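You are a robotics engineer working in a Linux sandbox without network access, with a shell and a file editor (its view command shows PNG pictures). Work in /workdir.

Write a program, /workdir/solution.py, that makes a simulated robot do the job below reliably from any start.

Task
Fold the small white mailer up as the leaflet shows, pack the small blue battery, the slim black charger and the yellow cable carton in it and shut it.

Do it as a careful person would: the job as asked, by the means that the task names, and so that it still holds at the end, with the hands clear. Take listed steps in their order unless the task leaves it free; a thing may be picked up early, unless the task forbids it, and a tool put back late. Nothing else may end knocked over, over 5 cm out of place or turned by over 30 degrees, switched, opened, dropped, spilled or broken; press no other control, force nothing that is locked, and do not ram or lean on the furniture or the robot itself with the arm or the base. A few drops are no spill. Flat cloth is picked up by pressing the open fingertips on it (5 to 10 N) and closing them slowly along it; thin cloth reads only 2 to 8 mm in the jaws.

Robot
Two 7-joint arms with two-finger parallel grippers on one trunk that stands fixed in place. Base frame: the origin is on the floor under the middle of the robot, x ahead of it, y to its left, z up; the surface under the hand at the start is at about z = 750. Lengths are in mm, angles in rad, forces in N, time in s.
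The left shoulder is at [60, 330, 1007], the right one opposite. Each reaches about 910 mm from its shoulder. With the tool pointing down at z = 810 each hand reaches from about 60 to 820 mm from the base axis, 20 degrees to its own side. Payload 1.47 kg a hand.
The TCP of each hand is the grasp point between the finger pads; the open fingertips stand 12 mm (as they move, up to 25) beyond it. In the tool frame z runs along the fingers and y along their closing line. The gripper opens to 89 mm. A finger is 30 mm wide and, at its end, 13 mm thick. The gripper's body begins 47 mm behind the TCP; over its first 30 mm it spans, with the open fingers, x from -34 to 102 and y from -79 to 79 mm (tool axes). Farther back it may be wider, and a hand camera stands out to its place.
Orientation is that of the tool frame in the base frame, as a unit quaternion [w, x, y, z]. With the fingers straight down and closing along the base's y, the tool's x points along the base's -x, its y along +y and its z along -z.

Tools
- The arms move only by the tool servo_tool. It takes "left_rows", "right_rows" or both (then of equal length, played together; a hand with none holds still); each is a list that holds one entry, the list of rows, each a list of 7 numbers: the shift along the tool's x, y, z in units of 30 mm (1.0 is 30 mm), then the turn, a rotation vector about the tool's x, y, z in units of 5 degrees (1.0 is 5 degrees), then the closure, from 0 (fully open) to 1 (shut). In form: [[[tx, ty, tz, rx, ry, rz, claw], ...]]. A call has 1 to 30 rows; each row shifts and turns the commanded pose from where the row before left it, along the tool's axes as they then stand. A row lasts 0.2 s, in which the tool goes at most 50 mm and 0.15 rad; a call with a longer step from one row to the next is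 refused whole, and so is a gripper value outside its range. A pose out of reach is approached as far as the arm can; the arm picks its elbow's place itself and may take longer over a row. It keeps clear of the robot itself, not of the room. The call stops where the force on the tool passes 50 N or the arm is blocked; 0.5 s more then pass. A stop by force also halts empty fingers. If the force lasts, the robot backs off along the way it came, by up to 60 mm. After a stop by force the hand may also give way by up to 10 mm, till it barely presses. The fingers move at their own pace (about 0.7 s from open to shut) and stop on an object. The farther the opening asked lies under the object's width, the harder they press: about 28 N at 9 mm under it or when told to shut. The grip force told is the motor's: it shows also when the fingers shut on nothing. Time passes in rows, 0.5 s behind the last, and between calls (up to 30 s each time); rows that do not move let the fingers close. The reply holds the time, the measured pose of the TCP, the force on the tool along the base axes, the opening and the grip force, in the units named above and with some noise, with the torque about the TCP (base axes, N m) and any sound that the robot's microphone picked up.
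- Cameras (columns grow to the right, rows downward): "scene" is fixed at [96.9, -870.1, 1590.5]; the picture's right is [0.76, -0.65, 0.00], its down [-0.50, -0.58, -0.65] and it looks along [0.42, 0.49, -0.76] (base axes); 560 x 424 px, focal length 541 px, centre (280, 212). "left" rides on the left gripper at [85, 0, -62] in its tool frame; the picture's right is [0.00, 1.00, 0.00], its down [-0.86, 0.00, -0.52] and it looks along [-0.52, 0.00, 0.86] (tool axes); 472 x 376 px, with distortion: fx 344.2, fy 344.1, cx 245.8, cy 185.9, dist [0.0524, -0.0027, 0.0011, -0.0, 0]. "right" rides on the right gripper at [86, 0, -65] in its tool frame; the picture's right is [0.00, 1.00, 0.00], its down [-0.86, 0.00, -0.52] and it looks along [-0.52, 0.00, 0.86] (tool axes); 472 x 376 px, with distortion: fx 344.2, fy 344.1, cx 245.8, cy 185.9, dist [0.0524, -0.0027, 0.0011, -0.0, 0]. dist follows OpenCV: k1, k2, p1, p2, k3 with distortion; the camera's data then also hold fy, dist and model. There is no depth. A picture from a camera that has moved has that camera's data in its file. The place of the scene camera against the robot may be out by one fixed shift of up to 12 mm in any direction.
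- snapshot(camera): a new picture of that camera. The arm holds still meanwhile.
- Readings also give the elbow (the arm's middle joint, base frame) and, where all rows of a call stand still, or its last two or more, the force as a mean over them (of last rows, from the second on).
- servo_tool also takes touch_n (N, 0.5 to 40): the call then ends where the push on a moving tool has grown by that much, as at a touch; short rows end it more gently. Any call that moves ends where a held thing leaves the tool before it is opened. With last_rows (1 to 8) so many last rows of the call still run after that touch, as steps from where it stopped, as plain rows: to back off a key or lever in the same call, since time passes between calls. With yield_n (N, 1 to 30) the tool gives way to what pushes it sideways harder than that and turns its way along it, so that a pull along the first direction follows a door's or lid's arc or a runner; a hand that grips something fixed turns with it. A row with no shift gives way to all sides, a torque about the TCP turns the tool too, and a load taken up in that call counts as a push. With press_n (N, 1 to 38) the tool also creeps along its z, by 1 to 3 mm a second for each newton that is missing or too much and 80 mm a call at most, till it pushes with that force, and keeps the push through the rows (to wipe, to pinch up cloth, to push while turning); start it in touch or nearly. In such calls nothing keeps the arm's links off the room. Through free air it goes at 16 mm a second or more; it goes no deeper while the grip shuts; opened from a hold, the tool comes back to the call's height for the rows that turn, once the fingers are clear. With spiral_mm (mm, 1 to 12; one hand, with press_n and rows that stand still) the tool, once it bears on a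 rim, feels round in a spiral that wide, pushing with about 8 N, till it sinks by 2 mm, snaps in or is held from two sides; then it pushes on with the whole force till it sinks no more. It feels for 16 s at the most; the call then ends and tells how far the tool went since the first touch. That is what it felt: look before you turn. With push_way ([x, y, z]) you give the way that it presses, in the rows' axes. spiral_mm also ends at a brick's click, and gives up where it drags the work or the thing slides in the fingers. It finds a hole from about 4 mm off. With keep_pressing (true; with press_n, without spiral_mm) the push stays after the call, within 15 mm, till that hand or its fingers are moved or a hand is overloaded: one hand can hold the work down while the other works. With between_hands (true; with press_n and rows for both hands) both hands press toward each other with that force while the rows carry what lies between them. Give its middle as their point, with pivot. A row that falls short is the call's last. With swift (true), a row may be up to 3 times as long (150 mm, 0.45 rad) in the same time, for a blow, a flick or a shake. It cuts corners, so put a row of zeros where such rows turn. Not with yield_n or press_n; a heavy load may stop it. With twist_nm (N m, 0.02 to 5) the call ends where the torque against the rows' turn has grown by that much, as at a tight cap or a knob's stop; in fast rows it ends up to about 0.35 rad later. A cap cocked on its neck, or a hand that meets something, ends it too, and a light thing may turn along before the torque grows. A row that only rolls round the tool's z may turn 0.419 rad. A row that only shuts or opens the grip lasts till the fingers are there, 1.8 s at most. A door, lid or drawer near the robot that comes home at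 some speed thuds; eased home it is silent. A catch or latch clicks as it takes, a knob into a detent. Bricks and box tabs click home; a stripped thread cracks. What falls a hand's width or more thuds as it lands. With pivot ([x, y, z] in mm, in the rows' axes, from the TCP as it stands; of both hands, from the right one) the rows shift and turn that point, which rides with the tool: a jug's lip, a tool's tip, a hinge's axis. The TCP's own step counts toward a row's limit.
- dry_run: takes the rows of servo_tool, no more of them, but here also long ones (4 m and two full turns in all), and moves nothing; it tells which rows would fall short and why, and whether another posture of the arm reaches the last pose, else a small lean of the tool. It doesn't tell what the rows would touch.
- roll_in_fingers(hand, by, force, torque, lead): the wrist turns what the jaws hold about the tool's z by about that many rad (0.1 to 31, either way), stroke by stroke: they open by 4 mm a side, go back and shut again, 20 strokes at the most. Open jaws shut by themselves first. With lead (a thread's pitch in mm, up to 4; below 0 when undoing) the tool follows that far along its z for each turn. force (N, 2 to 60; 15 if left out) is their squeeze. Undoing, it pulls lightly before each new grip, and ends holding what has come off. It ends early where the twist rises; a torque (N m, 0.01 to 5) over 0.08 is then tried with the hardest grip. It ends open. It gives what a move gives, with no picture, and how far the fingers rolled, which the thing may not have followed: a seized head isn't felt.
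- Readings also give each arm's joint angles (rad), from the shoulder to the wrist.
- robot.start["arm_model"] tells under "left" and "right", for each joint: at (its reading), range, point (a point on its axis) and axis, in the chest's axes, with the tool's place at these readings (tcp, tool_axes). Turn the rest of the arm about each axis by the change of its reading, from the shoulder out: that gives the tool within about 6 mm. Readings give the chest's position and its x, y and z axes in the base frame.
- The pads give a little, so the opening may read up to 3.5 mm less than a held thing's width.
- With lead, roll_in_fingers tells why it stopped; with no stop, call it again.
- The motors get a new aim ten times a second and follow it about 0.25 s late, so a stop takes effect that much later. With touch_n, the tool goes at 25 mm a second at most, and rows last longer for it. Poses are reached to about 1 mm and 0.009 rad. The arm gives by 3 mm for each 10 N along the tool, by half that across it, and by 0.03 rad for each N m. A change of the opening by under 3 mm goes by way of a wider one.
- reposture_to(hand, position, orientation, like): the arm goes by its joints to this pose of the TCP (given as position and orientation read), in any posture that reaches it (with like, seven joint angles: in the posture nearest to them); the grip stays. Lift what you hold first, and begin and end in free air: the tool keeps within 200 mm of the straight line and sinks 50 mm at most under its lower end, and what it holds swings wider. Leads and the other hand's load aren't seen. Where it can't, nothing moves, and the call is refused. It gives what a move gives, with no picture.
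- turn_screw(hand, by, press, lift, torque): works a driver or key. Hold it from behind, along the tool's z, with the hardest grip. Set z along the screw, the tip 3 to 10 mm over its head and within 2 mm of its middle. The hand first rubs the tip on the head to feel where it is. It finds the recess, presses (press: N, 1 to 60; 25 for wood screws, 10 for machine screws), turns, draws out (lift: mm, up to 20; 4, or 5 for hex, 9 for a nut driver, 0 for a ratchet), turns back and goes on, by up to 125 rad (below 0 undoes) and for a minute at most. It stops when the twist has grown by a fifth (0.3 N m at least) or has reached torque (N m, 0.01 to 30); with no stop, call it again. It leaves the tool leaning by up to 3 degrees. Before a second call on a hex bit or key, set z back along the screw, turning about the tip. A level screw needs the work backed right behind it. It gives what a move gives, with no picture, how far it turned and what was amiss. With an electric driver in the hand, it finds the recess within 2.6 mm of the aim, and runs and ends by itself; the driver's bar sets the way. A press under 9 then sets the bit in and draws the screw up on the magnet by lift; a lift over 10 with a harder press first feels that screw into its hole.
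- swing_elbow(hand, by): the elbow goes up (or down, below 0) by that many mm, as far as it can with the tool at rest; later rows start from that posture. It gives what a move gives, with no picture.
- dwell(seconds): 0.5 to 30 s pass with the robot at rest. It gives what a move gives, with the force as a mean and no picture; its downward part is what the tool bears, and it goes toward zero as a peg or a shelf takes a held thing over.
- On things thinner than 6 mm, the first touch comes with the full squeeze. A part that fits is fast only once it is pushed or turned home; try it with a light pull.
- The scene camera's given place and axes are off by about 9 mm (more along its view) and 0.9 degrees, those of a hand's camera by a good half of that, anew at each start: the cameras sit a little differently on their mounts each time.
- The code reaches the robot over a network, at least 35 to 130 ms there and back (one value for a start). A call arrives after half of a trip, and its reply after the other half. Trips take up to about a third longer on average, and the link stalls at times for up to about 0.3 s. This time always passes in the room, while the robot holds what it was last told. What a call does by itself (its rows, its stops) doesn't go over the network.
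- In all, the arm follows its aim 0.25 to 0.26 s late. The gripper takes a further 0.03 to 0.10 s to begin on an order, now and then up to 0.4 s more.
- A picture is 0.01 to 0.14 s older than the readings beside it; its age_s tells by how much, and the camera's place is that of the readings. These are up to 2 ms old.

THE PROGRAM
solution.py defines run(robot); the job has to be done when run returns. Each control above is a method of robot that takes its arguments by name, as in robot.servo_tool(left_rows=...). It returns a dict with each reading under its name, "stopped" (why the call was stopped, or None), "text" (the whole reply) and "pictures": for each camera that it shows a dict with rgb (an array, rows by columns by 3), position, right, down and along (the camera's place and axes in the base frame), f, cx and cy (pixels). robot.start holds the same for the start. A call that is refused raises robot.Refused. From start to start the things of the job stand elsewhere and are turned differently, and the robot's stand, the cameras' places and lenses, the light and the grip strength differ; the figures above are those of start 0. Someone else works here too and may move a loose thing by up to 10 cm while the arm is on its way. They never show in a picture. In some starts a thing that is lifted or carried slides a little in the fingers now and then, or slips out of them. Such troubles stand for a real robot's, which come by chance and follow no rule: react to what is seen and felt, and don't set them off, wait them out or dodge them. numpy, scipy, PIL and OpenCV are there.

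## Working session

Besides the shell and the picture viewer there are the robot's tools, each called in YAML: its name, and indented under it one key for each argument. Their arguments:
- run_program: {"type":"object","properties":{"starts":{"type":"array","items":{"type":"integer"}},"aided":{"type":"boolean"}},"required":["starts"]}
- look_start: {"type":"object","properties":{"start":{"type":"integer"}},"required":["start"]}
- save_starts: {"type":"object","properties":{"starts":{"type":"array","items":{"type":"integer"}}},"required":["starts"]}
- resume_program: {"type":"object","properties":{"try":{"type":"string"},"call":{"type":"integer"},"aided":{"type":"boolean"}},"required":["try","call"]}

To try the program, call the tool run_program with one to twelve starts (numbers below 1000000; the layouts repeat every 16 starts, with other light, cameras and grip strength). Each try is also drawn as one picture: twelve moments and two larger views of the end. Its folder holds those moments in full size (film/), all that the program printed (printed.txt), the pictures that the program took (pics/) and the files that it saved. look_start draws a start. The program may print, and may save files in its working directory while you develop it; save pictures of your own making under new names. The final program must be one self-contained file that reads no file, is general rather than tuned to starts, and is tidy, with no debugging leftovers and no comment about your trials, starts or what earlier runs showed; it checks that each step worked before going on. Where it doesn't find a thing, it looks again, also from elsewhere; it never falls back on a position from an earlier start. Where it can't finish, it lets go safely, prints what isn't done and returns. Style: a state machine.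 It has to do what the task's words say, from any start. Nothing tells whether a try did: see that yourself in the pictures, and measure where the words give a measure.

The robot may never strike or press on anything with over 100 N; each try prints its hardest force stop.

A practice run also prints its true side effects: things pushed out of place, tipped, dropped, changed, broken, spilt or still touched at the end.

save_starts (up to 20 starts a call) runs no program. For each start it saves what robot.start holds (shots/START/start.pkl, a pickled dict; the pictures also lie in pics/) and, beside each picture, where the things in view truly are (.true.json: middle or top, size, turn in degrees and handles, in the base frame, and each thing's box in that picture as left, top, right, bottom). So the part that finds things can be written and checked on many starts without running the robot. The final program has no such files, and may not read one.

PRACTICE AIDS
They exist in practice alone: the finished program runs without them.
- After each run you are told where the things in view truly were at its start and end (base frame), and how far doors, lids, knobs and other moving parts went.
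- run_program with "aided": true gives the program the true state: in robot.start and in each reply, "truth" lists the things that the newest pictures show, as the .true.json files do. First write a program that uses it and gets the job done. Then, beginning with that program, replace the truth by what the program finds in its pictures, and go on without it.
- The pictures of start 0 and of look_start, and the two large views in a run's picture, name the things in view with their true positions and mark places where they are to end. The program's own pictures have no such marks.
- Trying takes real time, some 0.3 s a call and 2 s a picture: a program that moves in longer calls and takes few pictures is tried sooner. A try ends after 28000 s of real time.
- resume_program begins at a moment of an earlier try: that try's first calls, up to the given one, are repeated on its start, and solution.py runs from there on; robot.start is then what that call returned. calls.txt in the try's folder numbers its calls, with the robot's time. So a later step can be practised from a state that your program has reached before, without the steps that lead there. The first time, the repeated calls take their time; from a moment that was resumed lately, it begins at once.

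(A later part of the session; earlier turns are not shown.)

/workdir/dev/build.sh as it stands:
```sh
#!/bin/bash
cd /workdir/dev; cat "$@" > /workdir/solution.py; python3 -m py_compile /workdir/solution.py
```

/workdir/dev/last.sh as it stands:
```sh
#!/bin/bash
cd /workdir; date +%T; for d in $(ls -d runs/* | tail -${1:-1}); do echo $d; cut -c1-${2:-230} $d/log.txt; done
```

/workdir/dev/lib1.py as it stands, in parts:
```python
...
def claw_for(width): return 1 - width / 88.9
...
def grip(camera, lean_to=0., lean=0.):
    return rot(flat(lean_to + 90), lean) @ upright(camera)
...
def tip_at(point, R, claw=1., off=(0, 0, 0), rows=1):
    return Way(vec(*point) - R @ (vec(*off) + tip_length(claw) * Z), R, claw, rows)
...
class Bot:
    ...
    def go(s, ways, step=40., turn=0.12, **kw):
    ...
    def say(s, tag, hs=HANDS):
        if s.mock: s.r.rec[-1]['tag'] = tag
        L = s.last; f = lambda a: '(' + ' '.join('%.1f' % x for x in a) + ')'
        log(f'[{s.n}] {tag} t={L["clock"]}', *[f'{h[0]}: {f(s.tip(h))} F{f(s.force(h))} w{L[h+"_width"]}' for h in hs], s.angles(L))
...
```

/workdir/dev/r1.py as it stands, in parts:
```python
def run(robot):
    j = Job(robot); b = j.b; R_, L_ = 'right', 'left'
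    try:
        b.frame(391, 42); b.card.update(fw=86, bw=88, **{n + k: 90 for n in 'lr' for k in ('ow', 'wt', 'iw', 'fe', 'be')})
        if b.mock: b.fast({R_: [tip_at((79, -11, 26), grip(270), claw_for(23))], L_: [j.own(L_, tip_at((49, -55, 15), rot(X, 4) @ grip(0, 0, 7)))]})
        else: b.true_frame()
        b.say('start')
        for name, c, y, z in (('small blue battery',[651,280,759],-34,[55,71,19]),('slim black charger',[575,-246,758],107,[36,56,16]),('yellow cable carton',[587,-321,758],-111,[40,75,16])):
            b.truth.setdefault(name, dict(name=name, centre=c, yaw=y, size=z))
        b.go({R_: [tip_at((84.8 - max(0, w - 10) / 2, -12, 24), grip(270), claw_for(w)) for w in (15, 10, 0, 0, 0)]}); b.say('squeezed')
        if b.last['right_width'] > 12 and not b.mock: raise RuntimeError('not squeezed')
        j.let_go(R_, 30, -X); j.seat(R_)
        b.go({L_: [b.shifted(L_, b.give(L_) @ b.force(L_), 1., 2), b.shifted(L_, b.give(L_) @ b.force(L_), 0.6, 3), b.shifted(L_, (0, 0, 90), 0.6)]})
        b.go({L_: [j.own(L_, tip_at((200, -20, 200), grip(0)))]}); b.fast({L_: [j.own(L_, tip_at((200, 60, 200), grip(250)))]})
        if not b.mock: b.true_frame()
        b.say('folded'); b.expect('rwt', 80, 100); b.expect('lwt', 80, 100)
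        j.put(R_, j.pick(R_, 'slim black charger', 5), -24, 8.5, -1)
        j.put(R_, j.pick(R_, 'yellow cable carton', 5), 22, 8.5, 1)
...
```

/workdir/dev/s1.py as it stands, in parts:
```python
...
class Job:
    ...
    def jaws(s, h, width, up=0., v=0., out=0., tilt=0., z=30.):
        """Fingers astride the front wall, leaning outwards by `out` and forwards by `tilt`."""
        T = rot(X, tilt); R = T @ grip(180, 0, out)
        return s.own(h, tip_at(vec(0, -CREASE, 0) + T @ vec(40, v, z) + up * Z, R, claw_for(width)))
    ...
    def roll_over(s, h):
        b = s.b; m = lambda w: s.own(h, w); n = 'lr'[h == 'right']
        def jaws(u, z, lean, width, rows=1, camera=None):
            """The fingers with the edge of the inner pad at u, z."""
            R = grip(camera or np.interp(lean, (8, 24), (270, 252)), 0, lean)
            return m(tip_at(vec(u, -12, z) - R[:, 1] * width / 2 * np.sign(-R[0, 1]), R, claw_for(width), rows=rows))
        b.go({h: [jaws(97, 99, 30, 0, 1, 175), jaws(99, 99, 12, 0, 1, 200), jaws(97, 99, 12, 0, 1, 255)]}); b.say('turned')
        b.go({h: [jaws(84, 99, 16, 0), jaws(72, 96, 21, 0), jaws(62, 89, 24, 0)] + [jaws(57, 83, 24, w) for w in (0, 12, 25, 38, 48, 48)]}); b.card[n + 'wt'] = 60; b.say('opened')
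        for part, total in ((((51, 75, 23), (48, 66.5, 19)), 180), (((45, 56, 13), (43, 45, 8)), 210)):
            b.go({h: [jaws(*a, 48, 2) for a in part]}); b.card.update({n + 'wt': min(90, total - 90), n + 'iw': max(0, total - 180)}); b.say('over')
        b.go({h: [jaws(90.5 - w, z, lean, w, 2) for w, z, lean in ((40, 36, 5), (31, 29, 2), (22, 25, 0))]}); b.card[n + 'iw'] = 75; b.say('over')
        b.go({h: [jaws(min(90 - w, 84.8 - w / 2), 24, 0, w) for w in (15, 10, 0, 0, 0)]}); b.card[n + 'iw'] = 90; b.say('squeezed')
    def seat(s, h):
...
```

resume_program:
  try: "055_start8"
  call: 173
  aided: true

```text
start 8: the program ran to its end; ended at 273 s after 1 calls; force stops 0; side effects: spares mailer front is still touched; spares mailer right side is still touched; spares mailer right inner is still touched; picture: runs/056_start8/film.png
truly, at the start (base frame, mm): small white mailer middle [484.0, 35.0, 751.0], turned -89.0 degrees; small blue battery middle [651.0, 280.0, 759.0], turned -34.0 degrees; small white mailer inside top [488.0, 35.0, 753.0], turned -89.0 degrees; slim black charger middle [575.0, -246.0, 758.0], turned 107.0 degrees; yellow cable carton middle [587.0, -321.0, 758.0], turned -111.0 degrees; small white mailer left front ear middle [401.0, 141.0, 751.0], turned to -0.0 degrees (shut 90.0, open 0.0); small white mailer left outer wall middle [482.0, 155.0, 751.0], turned to -0.0 degrees (shut 90.0, open 0.0); small white mailer left wall top middle [482.0, 190.0, 751.0], turned to -0.0 degrees (shut 90.0, open 0.0); small white mailer left inner wall middle [481.0, 224.0, 751.0], turned to 0.0 degrees (shut 90.0, open 0.0); small white mailer front wall middle [401.0, 34.0, 751.0], turned to 0.0 degrees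 (shut 90.0, open 0.0); small white mailer left back ear middle [564.0, 143.0, 751.0], turned to 0.0 degrees (shut 90.0, open 0.0); small white mailer right inner wall middle [486.0, -154.0, 751.0], turned to 0.0 degrees (shut 90.0, open 0.0); small white mailer right wall top middle [485.0, -120.0, 751.0], turned to -0.0 degrees (shut 90.0, open 0.0); small white mailer back wall middle [567.0, 36.0, 751.0], turned to -0.0 degrees (shut 90.0, open 0.0); small white mailer right front ear middle [403.0, -74.0, 751.0], turned to -0.0 degrees (shut 90.0, open 0.0); small white mailer right outer wall middle [485.0, -85.0, 751.0], turned to -0.0 degrees (shut 90.0, open 0.0)
truly, at the end (base frame, mm): small white mailer middle [389.0, 41.0, 752.0], turned -91.0 degrees; small white mailer inside top [393.0, 41.0, 753.0], turned -91.0 degrees; slim black charger middle [575.0, -246.0, 758.0], turned 107.0 degrees; yellow cable carton middle [587.0, -321.0, 758.0], turned -111.0 degrees; small white mailer right wall top middle [388.0, -44.0, 815.0], turned to 90.7 degrees (shut 90.0, open 0.0); small white mailer right inner wall middle [388.0, -32.0, 785.0], turned to 73.2 degrees (shut 90.0, open 0.0); small white mailer right outer wall middle [388.0, -47.0, 783.0], turned to 89.0 degrees (shut 90.0, open 0.0); small white mailer right front ear middle [357.0, -43.0, 783.0], turned to 89.3 degrees (shut 90.0, open 0.0); small white mailer left front ear middle [358.0, 127.0, 783.0], turned to 89.4 degrees (shut 90.0, open 0.0); small white mailer front wall middle [335.0, 42.0, 783.0], turned to 85.7 degrees (shut 90.0, open 0.0); small white mailer left inner wall middle [390.0, 123.0, 784.0], turned to 86.2 degrees (shut 90.0, open 0.0); small white mailer left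 outer wall middle [390.0, 130.0, 783.0], turned to 89.5 degrees (shut 90.0, open 0.0); small white mailer left wall top middle [390.0, 127.0, 815.0], turned to 93.2 degrees (shut 90.0, open 0.0); small white mailer left back ear middle [420.0, 126.0, 783.0], turned to 89.4 degrees (shut 90.0, open 0.0); small white mailer right lid wing middle [447.0, -59.0, 865.0], turned to -0.6 degrees (shut 90.0, open 0.0); small white mailer back wall middle [442.0, 41.0, 784.0], turned to 86.7 degrees (shut 90.0, open 0.0)
truly, parts that move: small white mailer left front ear turns from 90 (shut) to 0 (open) degrees: -0 at the start, -10.9 to 172 on the way, 89.4 at the end; small white mailer left outer wall turns from 90 (shut) to 0 (open) degrees: -0 at the start, -0.9 to 90.4 on the way, 89.5 at the end; small white mailer left wall top turns from 90 (shut) to 0 (open) degrees: -0 at the start, -0.7 to 94.1 on the way, 93.2 at the end; small white mailer left inner wall turns from 90 (shut) to 0 (open) degrees: 0 at the start, 0 to 111 on the way, 86.2 at the end; small white mailer front wall turns from 90 (shut) to 0 (open) degrees: 0 at the start, 0 to 89.7 on the way, 85.7 at the end; small white mailer left back ear turns from 90 (shut) to 0 (open) degrees: 0 at the start, -16.9 to 172 on the way, 89.4 at the end; small white mailer right inner wall turns from 90 (shut) to 0 (open) degrees: 0 at the start, 0 to 73.2 on the way, 73.2 at the end; small white mailer right wall top turns from 90 (shut) to 0 (open) degrees: -0 at the start, -0 to 98.5 on the way, 90.7 at the end
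```

```bash
cd /workdir; dev/last.sh 1 215
```

```text
13:32:26
runs/056_start8
[0] start t=271.2 l: (-48.8 -52.0 15.8) F(1.3 -0.5 19.7) w3.1 r: (78.6 -9.6 26.6) F(-3.7 -0.6 4.1) w22.8 rwt=98 riw=61 row=90 rfe=90 lfe=89 rbe=92 fw=86 liw=86 low=90 lwt=93 lbe=89 bw=87 M=[0. 0. 2.] y-90 t0
[1] squeezed t=273.0 l: (-48.7 -52.3 15.8) F(0.9 -1.2 19.4) w3.1 r: (80.6 -10.1 26.8) F(-3.5 2.4 3.2) w20.4 rwt=91 riw=73 row=89 rfe=89 lfe=89 rbe=89 fw=86 liw=86 low=90 lwt=93 lbe=89 bw=87 M=[ 1. -0.  2.] y-91 t0
ABORT not squeezed
```

```bash
cd /workdir; python3 - <<'E'
s=open('dev/s1.py').read()
s=s.replace("""for w, z, lean in ((40, 36, 5), (31, 29, 2), (22, 25, 0))]}); b.card[n + 'iw'] = 75; b.say('over')
        b.go({h: [jaws(min(90 - w, 84.8 - w / 2), 24, 0, w) for w in (15, 10, 0, 0, 0)]})""","""for w, z, lean in ((45, 33, 4), (43, 21, 0), (41, 9, 0))]}); b.card[n + 'iw'] = 60; b.say('over')
        b.go({h: [jaws(min(90.5 - w, 84.8 - w / 2), z, 0, w) for w, z in ((34, 8), (27, 8), (20, 8), (13, 9), (6, 10), (0, 11), (0, 12), (0, 12))]})""")
open('dev/s1.py','w').write(s)
s=open('dev/r1.py').read()
s=s.replace("""tip_at((84.8 - max(0, w - 10) / 2, -12, 24), grip(270), claw_for(w)) for w in (15, 10, 0, 0, 0)]}); b.say('squeezed')""",
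"""tip_at((90.5 - w / 2, -12, z), grip(270), claw_for(w), rows=2) for w, z in ((34, 27), (43, 27), (43, 21), (41, 9))]}); b.say('low')
        b.go({R_: [tip_at((84.8 - max(0, w - 11.4) / 2, -12, z), grip(270), claw_for(w)) for w, z in ((34, 8), (27, 8), (20, 8), (13, 9), (6, 10), (0, 11), (0, 12), (0, 12))]}); b.say('squeezed')""")
open('dev/r1.py','w').write(s)
E
dev/build.sh lib1.py s1.py r1.py
```

```text
(no output)
```

resume_program:
  try: "055_start8"
  call: 173
  aided: true

```text
start 8: the program ran to its end; ended at 485 s after 103 calls; force stops 0; side effects: spares mailer lid is still touched; spares mailer flap is still touched; picture: runs/057_start8/film.png
truly, at the start (base frame, mm): small white mailer middle [484.0, 35.0, 751.0], turned -89.0 degrees; small blue battery middle [651.0, 280.0, 759.0], turned -34.0 degrees; small white mailer inside top [488.0, 35.0, 753.0], turned -89.0 degrees; slim black charger middle [575.0, -246.0, 758.0], turned 107.0 degrees; yellow cable carton middle [587.0, -321.0, 758.0], turned -111.0 degrees; small white mailer left front ear middle [401.0, 141.0, 751.0], turned to -0.0 degrees (shut 90.0, open 0.0); small white mailer left outer wall middle [482.0, 155.0, 751.0], turned to -0.0 degrees (shut 90.0, open 0.0); small white mailer left wall top middle [482.0, 190.0, 751.0], turned to -0.0 degrees (shut 90.0, open 0.0); small white mailer left inner wall middle [481.0, 224.0, 751.0], turned to 0.0 degrees (shut 90.0, open 0.0); small white mailer front wall middle [401.0, 34.0, 751.0], turned to 0.0 degrees (shut 90.0, open 0.0); small white mailer left back ear middle [564.0, 143.0, 751.0], turned to 0.0 degrees (shut 90.0, open 0.0); small white mailer right inner wall middle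 [486.0, -154.0, 751.0], turned to 0.0 degrees (shut 90.0, open 0.0); small white mailer right wall top middle [485.0, -120.0, 751.0], turned to -0.0 degrees (shut 90.0, open 0.0); small white mailer back wall middle [567.0, 36.0, 751.0], turned to -0.0 degrees (shut 90.0, open 0.0); small white mailer right front ear middle [403.0, -74.0, 751.0], turned to -0.0 degrees (shut 90.0, open 0.0); small white mailer right outer wall middle [485.0, -85.0, 751.0], turned to -0.0 degrees (shut 90.0, open 0.0)
truly, at the end (base frame, mm): small white mailer middle [396.0, 14.0, 751.0], turned -95.0 degrees; slim black charger middle [398.0, 68.0, 761.0], turned 86.0 degrees; small white mailer tuck flap middle [342.0, 19.0, 873.0], turned to 48.6 degrees (shut 90.0, open 0.0); small white mailer lid middle [408.0, 13.0, 846.0], turned to 49.4 degrees (shut 90.0, open 0.0); small white mailer right lid wing middle [387.0, -62.0, 828.0], turned to 89.5 degrees (shut 90.0, open 0.0); small white mailer right wall top middle [389.0, -71.0, 814.0], turned to 92.2 degrees (shut 90.0, open 0.0); small white mailer right outer wall middle [389.0, -74.0, 783.0], turned to 89.6 degrees (shut 90.0, open 0.0); small white mailer right inner wall middle [389.0, -67.0, 784.0], turned to 87.2 degrees (shut 90.0, open 0.0); small white mailer right front ear middle [357.0, -68.0, 784.0], turned to 89.4 degrees (shut 90.0, open 0.0); small white mailer left lid wing middle [399.0, 91.0, 828.0], turned to 89.7 degrees (shut 90.0, open 0.0); small white mailer left wall top middle [403.0, 99.0, 814.0], turned to 92.4 degrees (shut 90.0, open 0.0); small white mailer front wall middle [342.0, 19.0, 783.0], turned to 84.3 degrees (shut 90.0, open 0.0); small white mailer back wall middle [447.0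, 10.0, 783.0], turned to 91.2 degrees (shut 90.0, open 0.0); small white mailer left inner wall middle [403.0, 96.0, 784.0], turned to 87.0 degrees (shut 90.0, open 0.0); small white mailer left outer wall middle [403.0, 103.0, 783.0], turned to 89.6 degrees (shut 90.0, open 0.0); red switch of the socket block middle [480.0, 405.0, 778.0], turned to -12.0 degrees (shut -12.0, open 12.0)
truly, parts that move: small white mailer left front ear turns from 90 (shut) to 0 (open) degrees: -0 at the start, -0 to 89.4 on the way, 89.4 at the end; small white mailer left outer wall turns from 90 (shut) to 0 (open) degrees: -0 at the start, -0 to 89.6 on the way, 89.6 at the end; small white mailer left wall top turns from 90 (shut) to 0 (open) degrees: -0 at the start, -0 to 93.2 on the way, 92.4 at the end; small white mailer left inner wall turns from 90 (shut) to 0 (open) degrees: 0 at the start, 0 to 87 on the way, 87 at the end; small white mailer front wall turns from 90 (shut) to 0 (open) degrees: 0 at the start, 0 to 87.7 on the way, 84.3 at the end; small white mailer left back ear turns from 90 (shut) to 0 (open) degrees: 0 at the start, 0 to 0 on the way, 0 at the end; small white mailer right inner wall turns from 90 (shut) to 0 (open) degrees: 0 at the start, 0 to 109.1 on the way, 87.2 at the end; small white mailer right wall top turns from 90 (shut) to 0 (open) degrees: -0 at the start, -0 to 98.4 on the way, 92.2 at the end
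```

```bash
cd /workdir; dev/last.sh 1 215 | sed -E 's/ (l|r)(fe|be|ow)=(89|90)//g'
```

```text
13:42:13
runs/057_start8
[0] start t=271.2 l: (-48.8 -52.0 15.8) F(1.3 -0.5 19.7) w3.1 r: (78.6 -9.6 26.6) F(-3.7 -0.6 4.1) w22.8 rwt=98 riw=61 fw=86 liw=86 lwt=93 bw=87 l=-1 M=[0. 0. 2.] y-90 t0
   ODD 1 ['stopped in row 8 (right hand): the held thing left the tool; the commanded pose is now the measured one'] 
[1] slip t=273.6 l: (-49.5 -52.2 15.5) F(-0.4 0.3 0.1) w2.9 r: (68.8 -11.8 14.0) F(1.2 0.1 -0.8) w41.2 riw=52 rwt=96 fw=85 liw=86 lwt=93 bw=87 l=-1 M=[0. 0. 2.] y-90 t0
[2] low t=274.4 l: (-49.3 -52.1 15.4) F(2.7 -2.2 19.2) w3.2 r: (69.3 -11.3 10.2) F(0.9 -0.1 3.3) w40.9 riw=53 rwt=97 fw=85 liw=86 lwt=93 bw=87 l=-1 M=[0. 0. 2.] y-90 t0
[3] squeezed t=281.8 l: (-49.4 -51.7 15.0) F(2.3 -2.4 18.3) w3.2 r: (84.9 -11.7 10.1) F(1.3 0.1 -4.2) w9.9 riw=109 rwt=71 fw=85 liw=86 lwt=93 bw=87 l=-1 M=[0. 0. 2.] y-90 t0
[4] opened t=283.6 l: (-49.5 -51.7 15.0) F(1.9 -0.6 17.0) w3.0 r: (82.2 -12.0 11.2) F(0.2 0.4 -0.2) w29.6 riw=103 rwt=76 fw=85 liw=86 lwt=93 bw=87 l=-1 M=[0. 0. 2.] y-91 t0
[5] clear t=284.6 l: (-49.4 -51.9 15.0) F(2.4 -1.2 16.4) w3.0 r: (83.5 -11.1 77.0) F(-0.0 -0.6 -0.1) w29.6 rwt=76 fw=85 liw=86 riw=103 lwt=93 l=-1 bw=87 M=[0. 0. 2.] y-91 t0
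[6] over t=286.1 l: (-49.5 -51.9 15.0) F(1.7 -1.4 17.5) w3.0 r: (84.1 -8.7 71.4) F(-0.1 0.1 0.2) w0.0 rwt=76 fw=85 riw=103 liw=86 lwt=93 l=-1 bw=87 M=[0. 0. 2.] y-91 t0
[7] press t=287.0 l: (-49.5 -51.9 15.0) F(2.9 -2.0 17.0) w3.0 r: (84.5 -8.3 67.1) F(0.9 0.6 1.1) w0.0 rwt=78 fw=85 riw=101 liw=86 lwt=93 l=-1 bw=87 M=[0. 0. 2.] y-91 t0
   ODD 8 ['heard: click'] 
[8] press t=288.1 l: (-49.6 -51.8 14.9) F(3.2 -0.8 17.7) w3.0 r: (83.2 -8.1 66.2) F(0.8 -4.0 8.5) w0.0 rwt=83 fw=85 riw=96 liw=86 lwt=93 l=-1 bw=87 M=[0. 0. 1.] y-91 t0
[9] press t=289.1 l: (-49.6 -51.8 14.7) F(2.5 -0.3 15.3) w3.0 r: (83.2 -8.0 65.4) F(2.9 -4.3 13.6) w0.0 rwt=91 fw=85 riw=88 liw=86 lwt=93 l=-1 bw=87 M=[0. 0. 1.] y-91 t0
[10] up t=290.2 l: (-49.6 -51.8 14.6) F(3.0 -1.3 15.3) w3.0 r: (85.2 -6.5 109.4) F(-0.5 0.4 -0.2) w0.0 fw=85 liw=86 lwt=93 rwt=92 riw=88 l=-1 bw=87 M=[0. 0. 2.] y-91 t0
   swing left [  22.  368. 1298.]
[15] folded t=299.8 l: (-199.8 57.1 200.5) F(0.5 -0.4 -0.3) w0.0 r: (85.4 -5.4 109.2) F(-0.4 1.2 0.2) w0.0 rwt=92 riw=88 l=-1 tf=1 fw=85 bw=87 lwt=93 liw=86 M=[0. 0. 1.] y-91 t0
[18] gripped t=313.5 l: (-200.0 57.3 200.4) F(-0.7 -0.0 -0.2) w0.0 r: (285.1 192.7 5.6) F(-0.3 -0.0 -0.6) w36.1 tf=1 lwt=93 l=-1 liw=86 bw=87 rwt=92 riw=88 M=[0. 0. 1.] y-91 t0
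[19] lifted t=314.7 l: (-199.9 57.3 200.4) F(-0.2 -0.0 0.0) w0.0 r: (286.2 190.9 112.0) F(0.2 -0.4 0.3) w36.1 tf=1 lwt=93 l=-1 liw=86 bw=87 rwt=92 riw=88 fw=85 M=[0. 0. 1.] y-91 t0
[21] over t=326.2 l: (-199.8 57.4 200.4) F(-0.8 0.3 -0.9) w0.0 r: (-25.2 5.4 104.2) F(-0.1 0.4 -1.0) w36.1 l=-1 lwt=93 tf=1 liw=86 bw=87 fw=85 rwt=92 riw=88 M=[0. 0. 1.] y-91 t0
[22] down t=327.8 l: (-200.0 57.2 200.4) F(0.5 0.0 -0.2) w0.0 r: (-21.9 1.0 7.6) F(0.9 -0.4 -1.1) w36.1 fw=85 liw=86 bw=87 lwt=93 riw=88 l=-1 rwt=92 M=[0. 0. 1.] y-91 t0
[23] put t=332.6 l: (-199.9 57.3 200.4) F(-0.5 0.2 -0.5) w0.0 r: (-24.1 -10.9 94.4) F(0.7 -0.8 0.2) w0.1 l=-1 lwt=93 fw=85 liw=86 tf=1 bw=87 rwt=92 riw=88 M=[-6. -1.  1.] y-91 t0
[25] gripped t=338.2 l: (-200.0 57.2 200.4) F(-0.6 0.5 0.1) w0.0 r: (358.6 203.4 3.4) F(0.4 -0.9 -0.2) w39.8 tf=1 lwt=93 l=-1 liw=86 bw=87 fw=85 rwt=92 M=[-6. -1.  1.] y-91 t0
[26] lifted t=339.5 l: (-199.9 57.3 200.4) F(0.0 0.0 0.4) w0.0 r: (359.2 205.5 111.3) F(0.6 -0.5 -1.1) w39.8 tf=1 lwt=93 l=-1 liw=86 bw=87 fw=85 rwt=92 riw=88 M=[-6. -1.  1.] y-91 t0
[27] over t=343.3 l: (-199.8 57.2 200.5) F(-0.5 0.2 -0.8) w0.0 r: (19.9 0.9 101.9) F(0.3 0.1 -0.6) w39.8 l=-1 rwt=92 tf=1 riw=88 fw=85 bw=87 lwt=93 liw=86 M=[-6. -1.  1.] y-91 t0
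[28] down t=345.0 l: (-199.8 56.8 200.7) F(0.0 -0.4 -0.5) w0.0 r: (23.6 4.6 18.5) F(3.3 -5.3 18.7) w39.8 riw=85 rwt=94 bw=87 fw=85 l=-1 liw=86 lwt=93 M=[-6. -0.  1.] y-91 t0
[29] put t=351.7 l: (-200.0 57.3 200.4) F(0.4 -0.4 0.8) w0.0 r: (19.5 -12.0 92.9) F(-0.4 0.5 0.2) w0.1 l=-1 rwt=94 fw=85 riw=85 bw=87 tf=1 lwt=93 liw=86 M=[-3. -1.  1.] y-91 t0
   swing left [  54.  372. 1303.]
   swing left [  12.  403. 1292.]
   swing left [  -9.  408. 1285.]
[38] gripped t=364.4 l: (-242.2 257.5 10.1) F(0.3 -0.1 -1.2) w54.9 r: (199.2 -39.3 148.5) F(-0.8 -0.0 0.4) w0.1 rwt=94 riw=85 tf=1 l=-1 fw=85 bw=87 lwt=93 liw=86 M=[-3. -1.  1.] y-91 t0
[39] lifted t=365.7 l: (-240.6 254.3 107.4) F(-0.1 0.3 -1.7) w54.9 r: (199.2 -39.3 148.5) F(0.2 -0.5 -0.2) w0.1 rwt=94 riw=85 tf=1 l=-1 fw=85 bw=87 lwt=93 liw=86 M=[-3. -1.  1.] y-91 t0
   swing left [ 221.  262. 1249.]
[41] over t=370.9 l: (-4.9 2.0 110.4) F(-0.5 -0.0 -1.0) w54.9 r: (199.4 -39.3 148.5) F(0.1 0.6 -0.3) w0.1 l=-1 tf=1 lwt=93 rwt=94 bw=87 fw=85 liw=86 riw=85 M=[-3. -1.  1.] y-91 t0
[42] down t=373.1 l: (-1.3 3.7 24.0) F(-0.5 0.3 -0.9) w54.9 r: (199.3 -39.3 148.5) F(0.4 0.2 0.1) w0.1 bw=87 fw=85 riw=85 liw=86 rwt=94 lwt=93 l=-1 M=[-3. -1.  1.] y-91 t0
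[43] put t=375.5 l: (-1.4 -8.9 108.7) F(1.1 -0.5 0.1) w63.5 r: (199.3 -39.4 148.5) F(0.3 0.2 0.0) w0.1 l=-1 tf=1 fw=85 rwt=94 lwt=93 bw=87 riw=85 liw=86 M=[-3. -1.  1.] y-91 t0
[('slim black charger', array([-55.95656612,  -2.97703015,  11.        ]), 89.0), ('yellow cable carton', array([56.921509  ,  4.99417795, 11.        ]), -91.0), ('small blue battery', array([-1.06965732,  3.9819383
[46] pinched t=382.1 l: (-196.1 -39.9 147.7) F(0.1 -0.0 -0.1) w0.0 r: (42.0 -54.6 28.9) F(1.3 -0.7 2.5) w3.0 fw=85 riw=85 rwt=94 bw=87 l=-1 liw=86 lwt=93 M=[-1. -1.  1.] y-91 t0
[47] clamped t=383.5 l: (-196.0 -39.9 147.7) F(-0.0 0.5 0.5) w0.0 r: (42.0 -54.6 28.8) F(1.3 1.1 11.8) w3.0 fw=85 riw=85 rwt=94 bw=87 l=-1 liw=86 lwt=93 M=[-1. -1.  2.] y-91 t0
[49] shifted t=386.3 l: (-291.0 -44.5 147.7) F(0.0 -1.2 0.0) w0.0 r: (41.6 -53.0 28.8) F(-1.2 -0.6 1.3) w3.0 fw=85 riw=85 rwt=94 bw=87 l=-1 liw=86 lwt=93 M=[-2.  1.  2.] y-91 t0
[51] clamped t=388.3 l: (-290.8 -46.0 147.8) F(0.2 -0.1 0.0) w0.0 r: (42.0 -54.6 28.8) F(3.4 -0.9 17.1) w2.9 fw=85 riw=85 rwt=94 bw=87 l=-1 liw=86 lwt=93 M=[-2. -0.  2.] y-91 t0
   swing left [ -43.  363. 1285.]
[55] behind t=394.3 l: (-115.0 91.9 101.6) F(-0.9 -1.3 -0.2) w0.0 r: (41.7 -54.7 28.7) F(1.1 -0.6 15.3) w2.9 llw=1 fw=84 riw=85 rwt=94 lwt=93 bw=87 liw=86 M=[-2. -0.  2.] y-91 t0
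[56] wing 48 t=395.9 l: (-111.4 32.4 100.4) F(-2.5 1.7 0.0) w0.0 r: (41.7 -55.0 28.7) F(1.3 -1.7 16.4) w2.9 llw=34 fw=86 riw=85 rwt=94 lwt=93 liw=86 bw=91 M=[-2. -1.  3.] y-91 t2
[57] wing 96 t=397.5 l: (-82.3 14.5 100.5) F(-1.7 0.7 0.5) w0.0 r: (41.7 -54.8 28.7) F(1.1 -0.6 16.6) w2.9 llw=98 fw=87 lwt=93 riw=85 rwt=94 liw=86 l=4 M=[-2. -1.  3.] y-91 t2
[58] wing 152 t=399.1 l: (-49.4 34.5 99.8) F(-0.7 -1.4 1.4) w0.0 r: (41.8 -54.3 28.7) F(1.0 -0.5 16.9) w2.9 llw=155 fw=84 lwt=93 riw=85 rwt=94 l=-4 liw=86 M=[-1. -0.  1.] y-91 t0
[59] wing 174 t=400.7 l: (-42.4 52.3 99.4) F(-1.9 -4.4 0.7) w0.0 r: (41.3 -53.7 28.5) F(1.0 0.7 16.1) w2.9 llw=172 fw=84 lwt=93 l=-8 riw=86 rwt=93 liw=86 bw=84 M=[0. 2. 1.] y-92 t0
[60] rest t=402.9 l: (-136.6 18.7 101.9) F(-0.6 0.7 0.6) w0.0 r: (41.2 -54.1 28.4) F(1.5 1.2 15.0) w2.9 fw=84 riw=87 rwt=93 llw=90 lwt=93 liw=86 bw=84 M=[-1.  1.  2.] y-92 t0
[61] released t=405.1 l: (-135.4 18.3 101.8) F(-0.3 -0.4 0.9) w0.0 r: (39.1 -59.0 97.5) F(0.5 1.1 0.6) w38.1 llw=90 lwt=93 rwt=93 fw=84 liw=86 riw=87 l=-1 M=[-0.  0.  1.] y-92 t0
[63] pinched t=410.8 l: (-38.7 -53.5 31.4) F(0.1 -0.6 0.3) w2.9 r: (173.2 -60.5 129.3) F(0.0 0.1 0.4) w0.0 fw=85 lwt=93 liw=86 bw=84 llw=90 riw=87 rwt=93 l=-1 M=[-1.  1.  2.] y-91 t0
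[64] clamped t=412.2 l: (-38.7 -53.5 31.3) F(0.1 -1.6 15.5) w2.9 r: (173.1 -60.5 129.4) F(0.0 -0.1 -0.6) w0.0 fw=85 lwt=93 liw=86 bw=84 llw=90 riw=87 rwt=93 l=-1 M=[-1.  1.  2.] y-91 t0
[66] shifted t=414.9 l: (-37.8 -54.2 31.9) F(0.3 0.4 -1.2) w2.9 r: (242.2 -57.4 129.3) F(0.2 0.8 0.0) w0.0 fw=84 lwt=93 liw=86 bw=84 llw=90 riw=87 rwt=93 l=-1 M=[0. 0. 2.] y-91 t0
[68] clamped t=416.9 l: (-38.7 -53.5 31.2) F(-1.8 -0.8 15.3) w2.9 r: (241.2 -56.5 129.4) F(0.7 0.4 0.4) w0.0 fw=84 lwt=93 liw=87 bw=84 llw=90 riw=87 rwt=93 l=-1 M=[-1.  1.  2.] y-91 t0
   swing right [ -60. -354. 1277.]
[71] behind t=421.5 l: (-38.6 -53.5 31.0) F(-1.5 -1.5 14.3) w2.9 r: (113.5 92.2 98.5) F(0.2 -0.1 -0.2) w0.0 fw=84 lwt=93 liw=87 rwt=93 bw=84 llw=90 riw=87 M=[-1.  1.  2.] y-91 t0
[72] wing 48 t=423.2 l: (-38.6 -53.9 30.9) F(-2.1 -1.5 14.8) w3.2 r: (109.9 34.4 99.5) F(1.9 1.2 0.6) w0.0 rlw=33 fw=86 rwt=93 lwt=93 liw=87 riw=87 llw=90 M=[-1.  1.  3.] y-91 t2
[73] wing 96 t=424.8 l: (-38.6 -53.9 30.9) F(-0.9 -1.5 13.4) w3.2 r: (81.3 17.5 101.5) F(2.5 1.1 -0.7) w0.0 rlw=94 fw=88 rwt=93 lwt=93 liw=87 riw=87 llw=90 M=[-1.  1.  4.] y-91 t3
[74] wing 152 t=426.4 l: (-38.6 -53.2 30.9) F(0.2 0.2 11.5) w3.2 r: (49.7 37.7 100.3) F(1.4 -1.3 0.2) w0.0 rlw=157 fw=84 rwt=92 lwt=93 liw=87 l=-4 riw=87 M=[-2.  2.  1.] y-90 t0
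[75] wing 174 t=428.0 l: (-38.8 -52.6 30.8) F(-1.2 -0.3 15.2) w3.2 r: (42.2 52.8 99.3) F(1.8 -5.3 2.2) w0.0 rlw=172 fw=84 rwt=92 l=-7 lwt=93 liw=87 riw=87 bw=84 M=[-2.  3.  1.] y-90 t0
[76] rest t=430.1 l: (-38.7 -52.8 30.7) F(-1.2 -0.4 14.3) w3.2 r: (138.0 19.2 100.3) F(0.5 0.1 -1.1) w0.0 fw=84 lwt=92 liw=87 rwt=92 rlw=90 riw=87 bw=84 M=[-2.  2.  2.] y-90 t0
[77] on top t=431.9 l: (-38.8 -53.0 30.6) F(-2.4 0.4 14.7) w3.2 r: (81.0 0.5 81.2) F(1.1 -0.2 -0.3) w0.0 rwt=92 fw=84 riw=87 rlw=90 lwt=92 liw=87 bw=84 M=[-2.  2.  1.] y-90 t0
[79] leaning t=434.3 l: (-38.7 -53.0 30.3) F(-0.0 0.7 10.2) w3.2 r: (82.4 -1.0 80.7) F(1.9 -2.2 21.7) w0.0 rwt=92 fw=84 riw=87 rlw=90 lwt=92 liw=87 bw=84 M=[-1.  2.  1.] y-91 t0
[80] released t=437.3 l: (-41.7 -58.2 97.8) F(-0.2 -0.0 0.6) w38.2 r: (82.1 -1.3 80.4) F(0.1 -0.6 22.6) w0.0 rwt=92 riw=87 rlw=90 lwt=92 fw=84 llw=90 liw=87 M=[-2.  1.  1.] y-91 t0
[83] pinched t=447.2 l: (-44.8 57.4 195.8) F(1.0 1.1 0.3) w2.6 r: (82.0 -1.2 80.4) F(0.3 -0.4 21.5) w0.0 rwt=92 riw=87 rlw=90 tf=-1 llw=90 l=6 fw=84 bw=84 lwt=92 M=[-2.  1.  1.] y-91 t0
[84] flap 49 t=450.8 l: (-43.3 30.6 186.0) F(-2.1 -0.7 0.0) w3.4 r: (82.0 -1.1 80.4) F(-0.4 -1.4 20.9) w0.0 rwt=92 rlw=90 riw=87 rfe=91 tf=46 llw=90 l=7 lwt=92 fw=84 bw=85 M=[-2.  2.  2.] y-91 t0
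[85] flap 92 t=453.0 l: (-44.3 21.7 162.5) F(-5.5 -2.8 4.9) w3.4 r: (81.8 -1.0 80.4) F(0.9 -1.1 21.5) w0.0 rwt=92 llw=90 rlw=90 riw=87 tf=89 l=8 lwt=92 fw=84 liw=87 M=[-1.  2.  1.] y-91 t0
[86] lid 16 t=454.5 l: (-44.2 -6.7 159.0) F(-0.8 1.1 3.4) w3.4 r: (81.9 -1.1 80.4) F(0.5 0.0 21.4) w0.0 rwt=92 rlw=90 riw=87 llw=90 tf=76 l=15 lwt=92 liw=87 M=[-1.  2.  1.] y-91 t0
[87] lid 32 t=455.9 l: (-44.1 -33.5 146.8) F(-0.1 0.2 4.4) w2.8 r: (81.9 -1.1 80.4) F(1.1 -1.0 21.9) w0.0 rwt=92 rlw=90 riw=87 llw=90 tf=59 lwt=92 l=32 liw=87 M=[-1.  2.  1.] y-91 t0
[88] lid 68 t=457.8 l: (-44.3 -68.3 97.1) F(-3.8 -4.2 40.7) w3.3 r: (81.8 -2.7 81.4) F(1.2 -3.0 25.3) w0.0 rwt=92 rlw=90 riw=87 tf=49 llw=90 lwt=92 fw=86 liw=87 M=[-1.  2.  3.] y-91 t1
[89] let go t=461.3 l: (-107.1 -42.2 145.9) F(-0.3 -0.5 -0.5) w23.8 r: (82.2 -1.0 80.4) F(1.1 -1.3 24.6) w0.0 rwt=92 rlw=90 riw=87 llw=90 lwt=92 l=31 fw=84 M=[-1.  2.  1.] y-91 t0
[90] above t=466.8 l: (0.1 8.9 187.6) F(0.2 0.2 -0.1) w59.0 r: (82.3 -1.0 80.4) F(0.2 -1.4 21.9) w0.0 rwt=92 rlw=90 riw=87 tf=44 l=31 fw=84 bw=90 llw=90 lwt=92 M=[-1.  2.  1.] y-91 t0
[91] vee (42, 70) t=468.3 l: (-1.9 -16.4 125.7) F(0.9 -2.7 1.4) w53.2 r: (82.3 -1.0 80.5) F(0.1 -1.1 23.8) w0.0 rwt=92 rlw=90 tf=57 riw=87 l=48 llw=90 lwt=92 fw=84 bw=90 M=[-1.  2.  1.] y-91 t0
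[92] vee (51, 98) t=469.7 l: (-2.3 -20.3 103.8) F(0.5 -3.8 2.7) w44.7 r: (82.3 -1.0 80.5) F(0.1 -1.3 23.2) w0.0 rwt=92 rlw=90 tf=82 l=63 riw=87 fw=84 llw=90 lwt=92 bw=86 M=[-1.  2.  1.] y-91 t0
[93] vee (55, 108) t=470.7 l: (-2.5 -20.6 97.7) F(-2.2 -7.1 6.4) w41.0 r: (83.1 0.4 80.4) F(-0.0 1.9 22.5) w0.0 rwt=92 tf=88 rlw=90 riw=87 l=66 fw=84 llw=90 lwt=92 M=[-0.  7.  1.] y-93 t0
[94] vee (60, 110, 32) t=471.7 l: (-2.3 -22.1 95.3) F(-7.4 -8.6 15.5) w42.4 r: (83.1 0.4 80.3) F(1.5 0.9 21.9) w0.0 tf=89 rwt=92 rlw=90 riw=87 l=66 fw=85 llw=90 lwt=92 M=[-0.  7.  1.] y-93 t0
[95] vee (65, 108, 27) t=472.7 l: (-2.2 -22.3 96.0) F(-9.0 -6.0 21.5) w40.0 r: (83.1 0.4 80.4) F(1.6 1.6 22.5) w0.0 tf=88 rwt=92 rlw=90 riw=87 l=66 fw=84 llw=90 lwt=92 M=[-0.  7.  1.] y-93 t0
[96] upright t=476.4 l: (-3.0 -31.1 94.1) F(0.3 -0.2 1.8) w43.8 r: (82.8 0.5 80.3) F(0.1 0.1 22.2) w0.0 rwt=92 rlw=90 tf=49 l=75 riw=87 fw=84 llw=90 lwt=92 M=[-0.  7.  1.] y-93 t0
[97] shut fingers t=478.1 l: (-2.2 -9.8 88.6) F(0.2 -0.3 0.7) w0.0 r: (82.8 0.4 80.4) F(0.5 0.6 22.2) w0.0 rwt=92 l=70 rlw=90 riw=87 tf=49 fw=84 llw=90 lwt=92 bw=91 M=[-0.  7.  1.] y-93 t0
[98] lid 76 t=479.1 l: (-1.9 -18.1 84.0) F(-1.1 0.1 2.1) w0.0 r: (82.8 0.4 80.3) F(-0.2 2.2 21.3) w0.0 rwt=92 l=76 rlw=90 riw=87 tf=49 fw=84 llw=90 lwt=92 bw=91 M=[-0.  7.  1.] y-93 t0
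[99] lid 82 t=480.1 l: (-1.8 -18.7 78.3) F(-2.0 1.3 5.7) w0.0 r: (82.8 0.4 80.3) F(-0.1 1.1 22.4) w0.0 rwt=92 l=80 rlw=90 riw=87 tf=49 fw=84 llw=90 lwt=92 bw=91 M=[-0.  7.  1.] y-93 t0
[100] lid 87 t=481.1 l: (-1.8 -18.5 77.3) F(-5.2 -2.5 18.0) w0.0 r: (82.8 0.4 80.3) F(1.2 2.4 21.4) w0.0 rwt=92 l=80 rlw=90 riw=87 tf=49 fw=84 llw=90 lwt=92 bw=91 M=[-0.  7.  1.] y-93 t0
[101] up t=483.2 l: (0.3 -20.9 128.6) F(0.4 0.0 0.2) w0.0 r: (82.7 0.4 80.4) F(0.5 0.6 22.2) w0.0 rwt=92 rlw=90 tf=49 riw=87 l=50 llw=90 fw=84 lwt=92 bw=91 M=[-0.  7.  1.] y-93 t0
[102] end t=484.7 l: (0.2 -21.0 128.8) F(-0.7 -0.9 1.2) w0.0 r: (114.6 -4.6 119.4) F(-0.2 0.6 -0.1) w0.0 tf=49 l=49 rlw=90 rwt=92 riw=87 llw=90 lwt=92 fw=84 bw=91 M=[5. 6. 1.] y-95 t0
[103] end t=484.7 l: (0.2 -21.0 128.8) F(-0.7 -0.9 1.2) w0.0 r: (114.6 -4.6 119.4) F(-0.2 0.6 -0.1) w0.0 tf=49 l=49 rlw=90 rwt=92 riw=87 llw=90 lwt=92 fw=84 bw=91 M=[5. 6. 1.] y-95 t0
```

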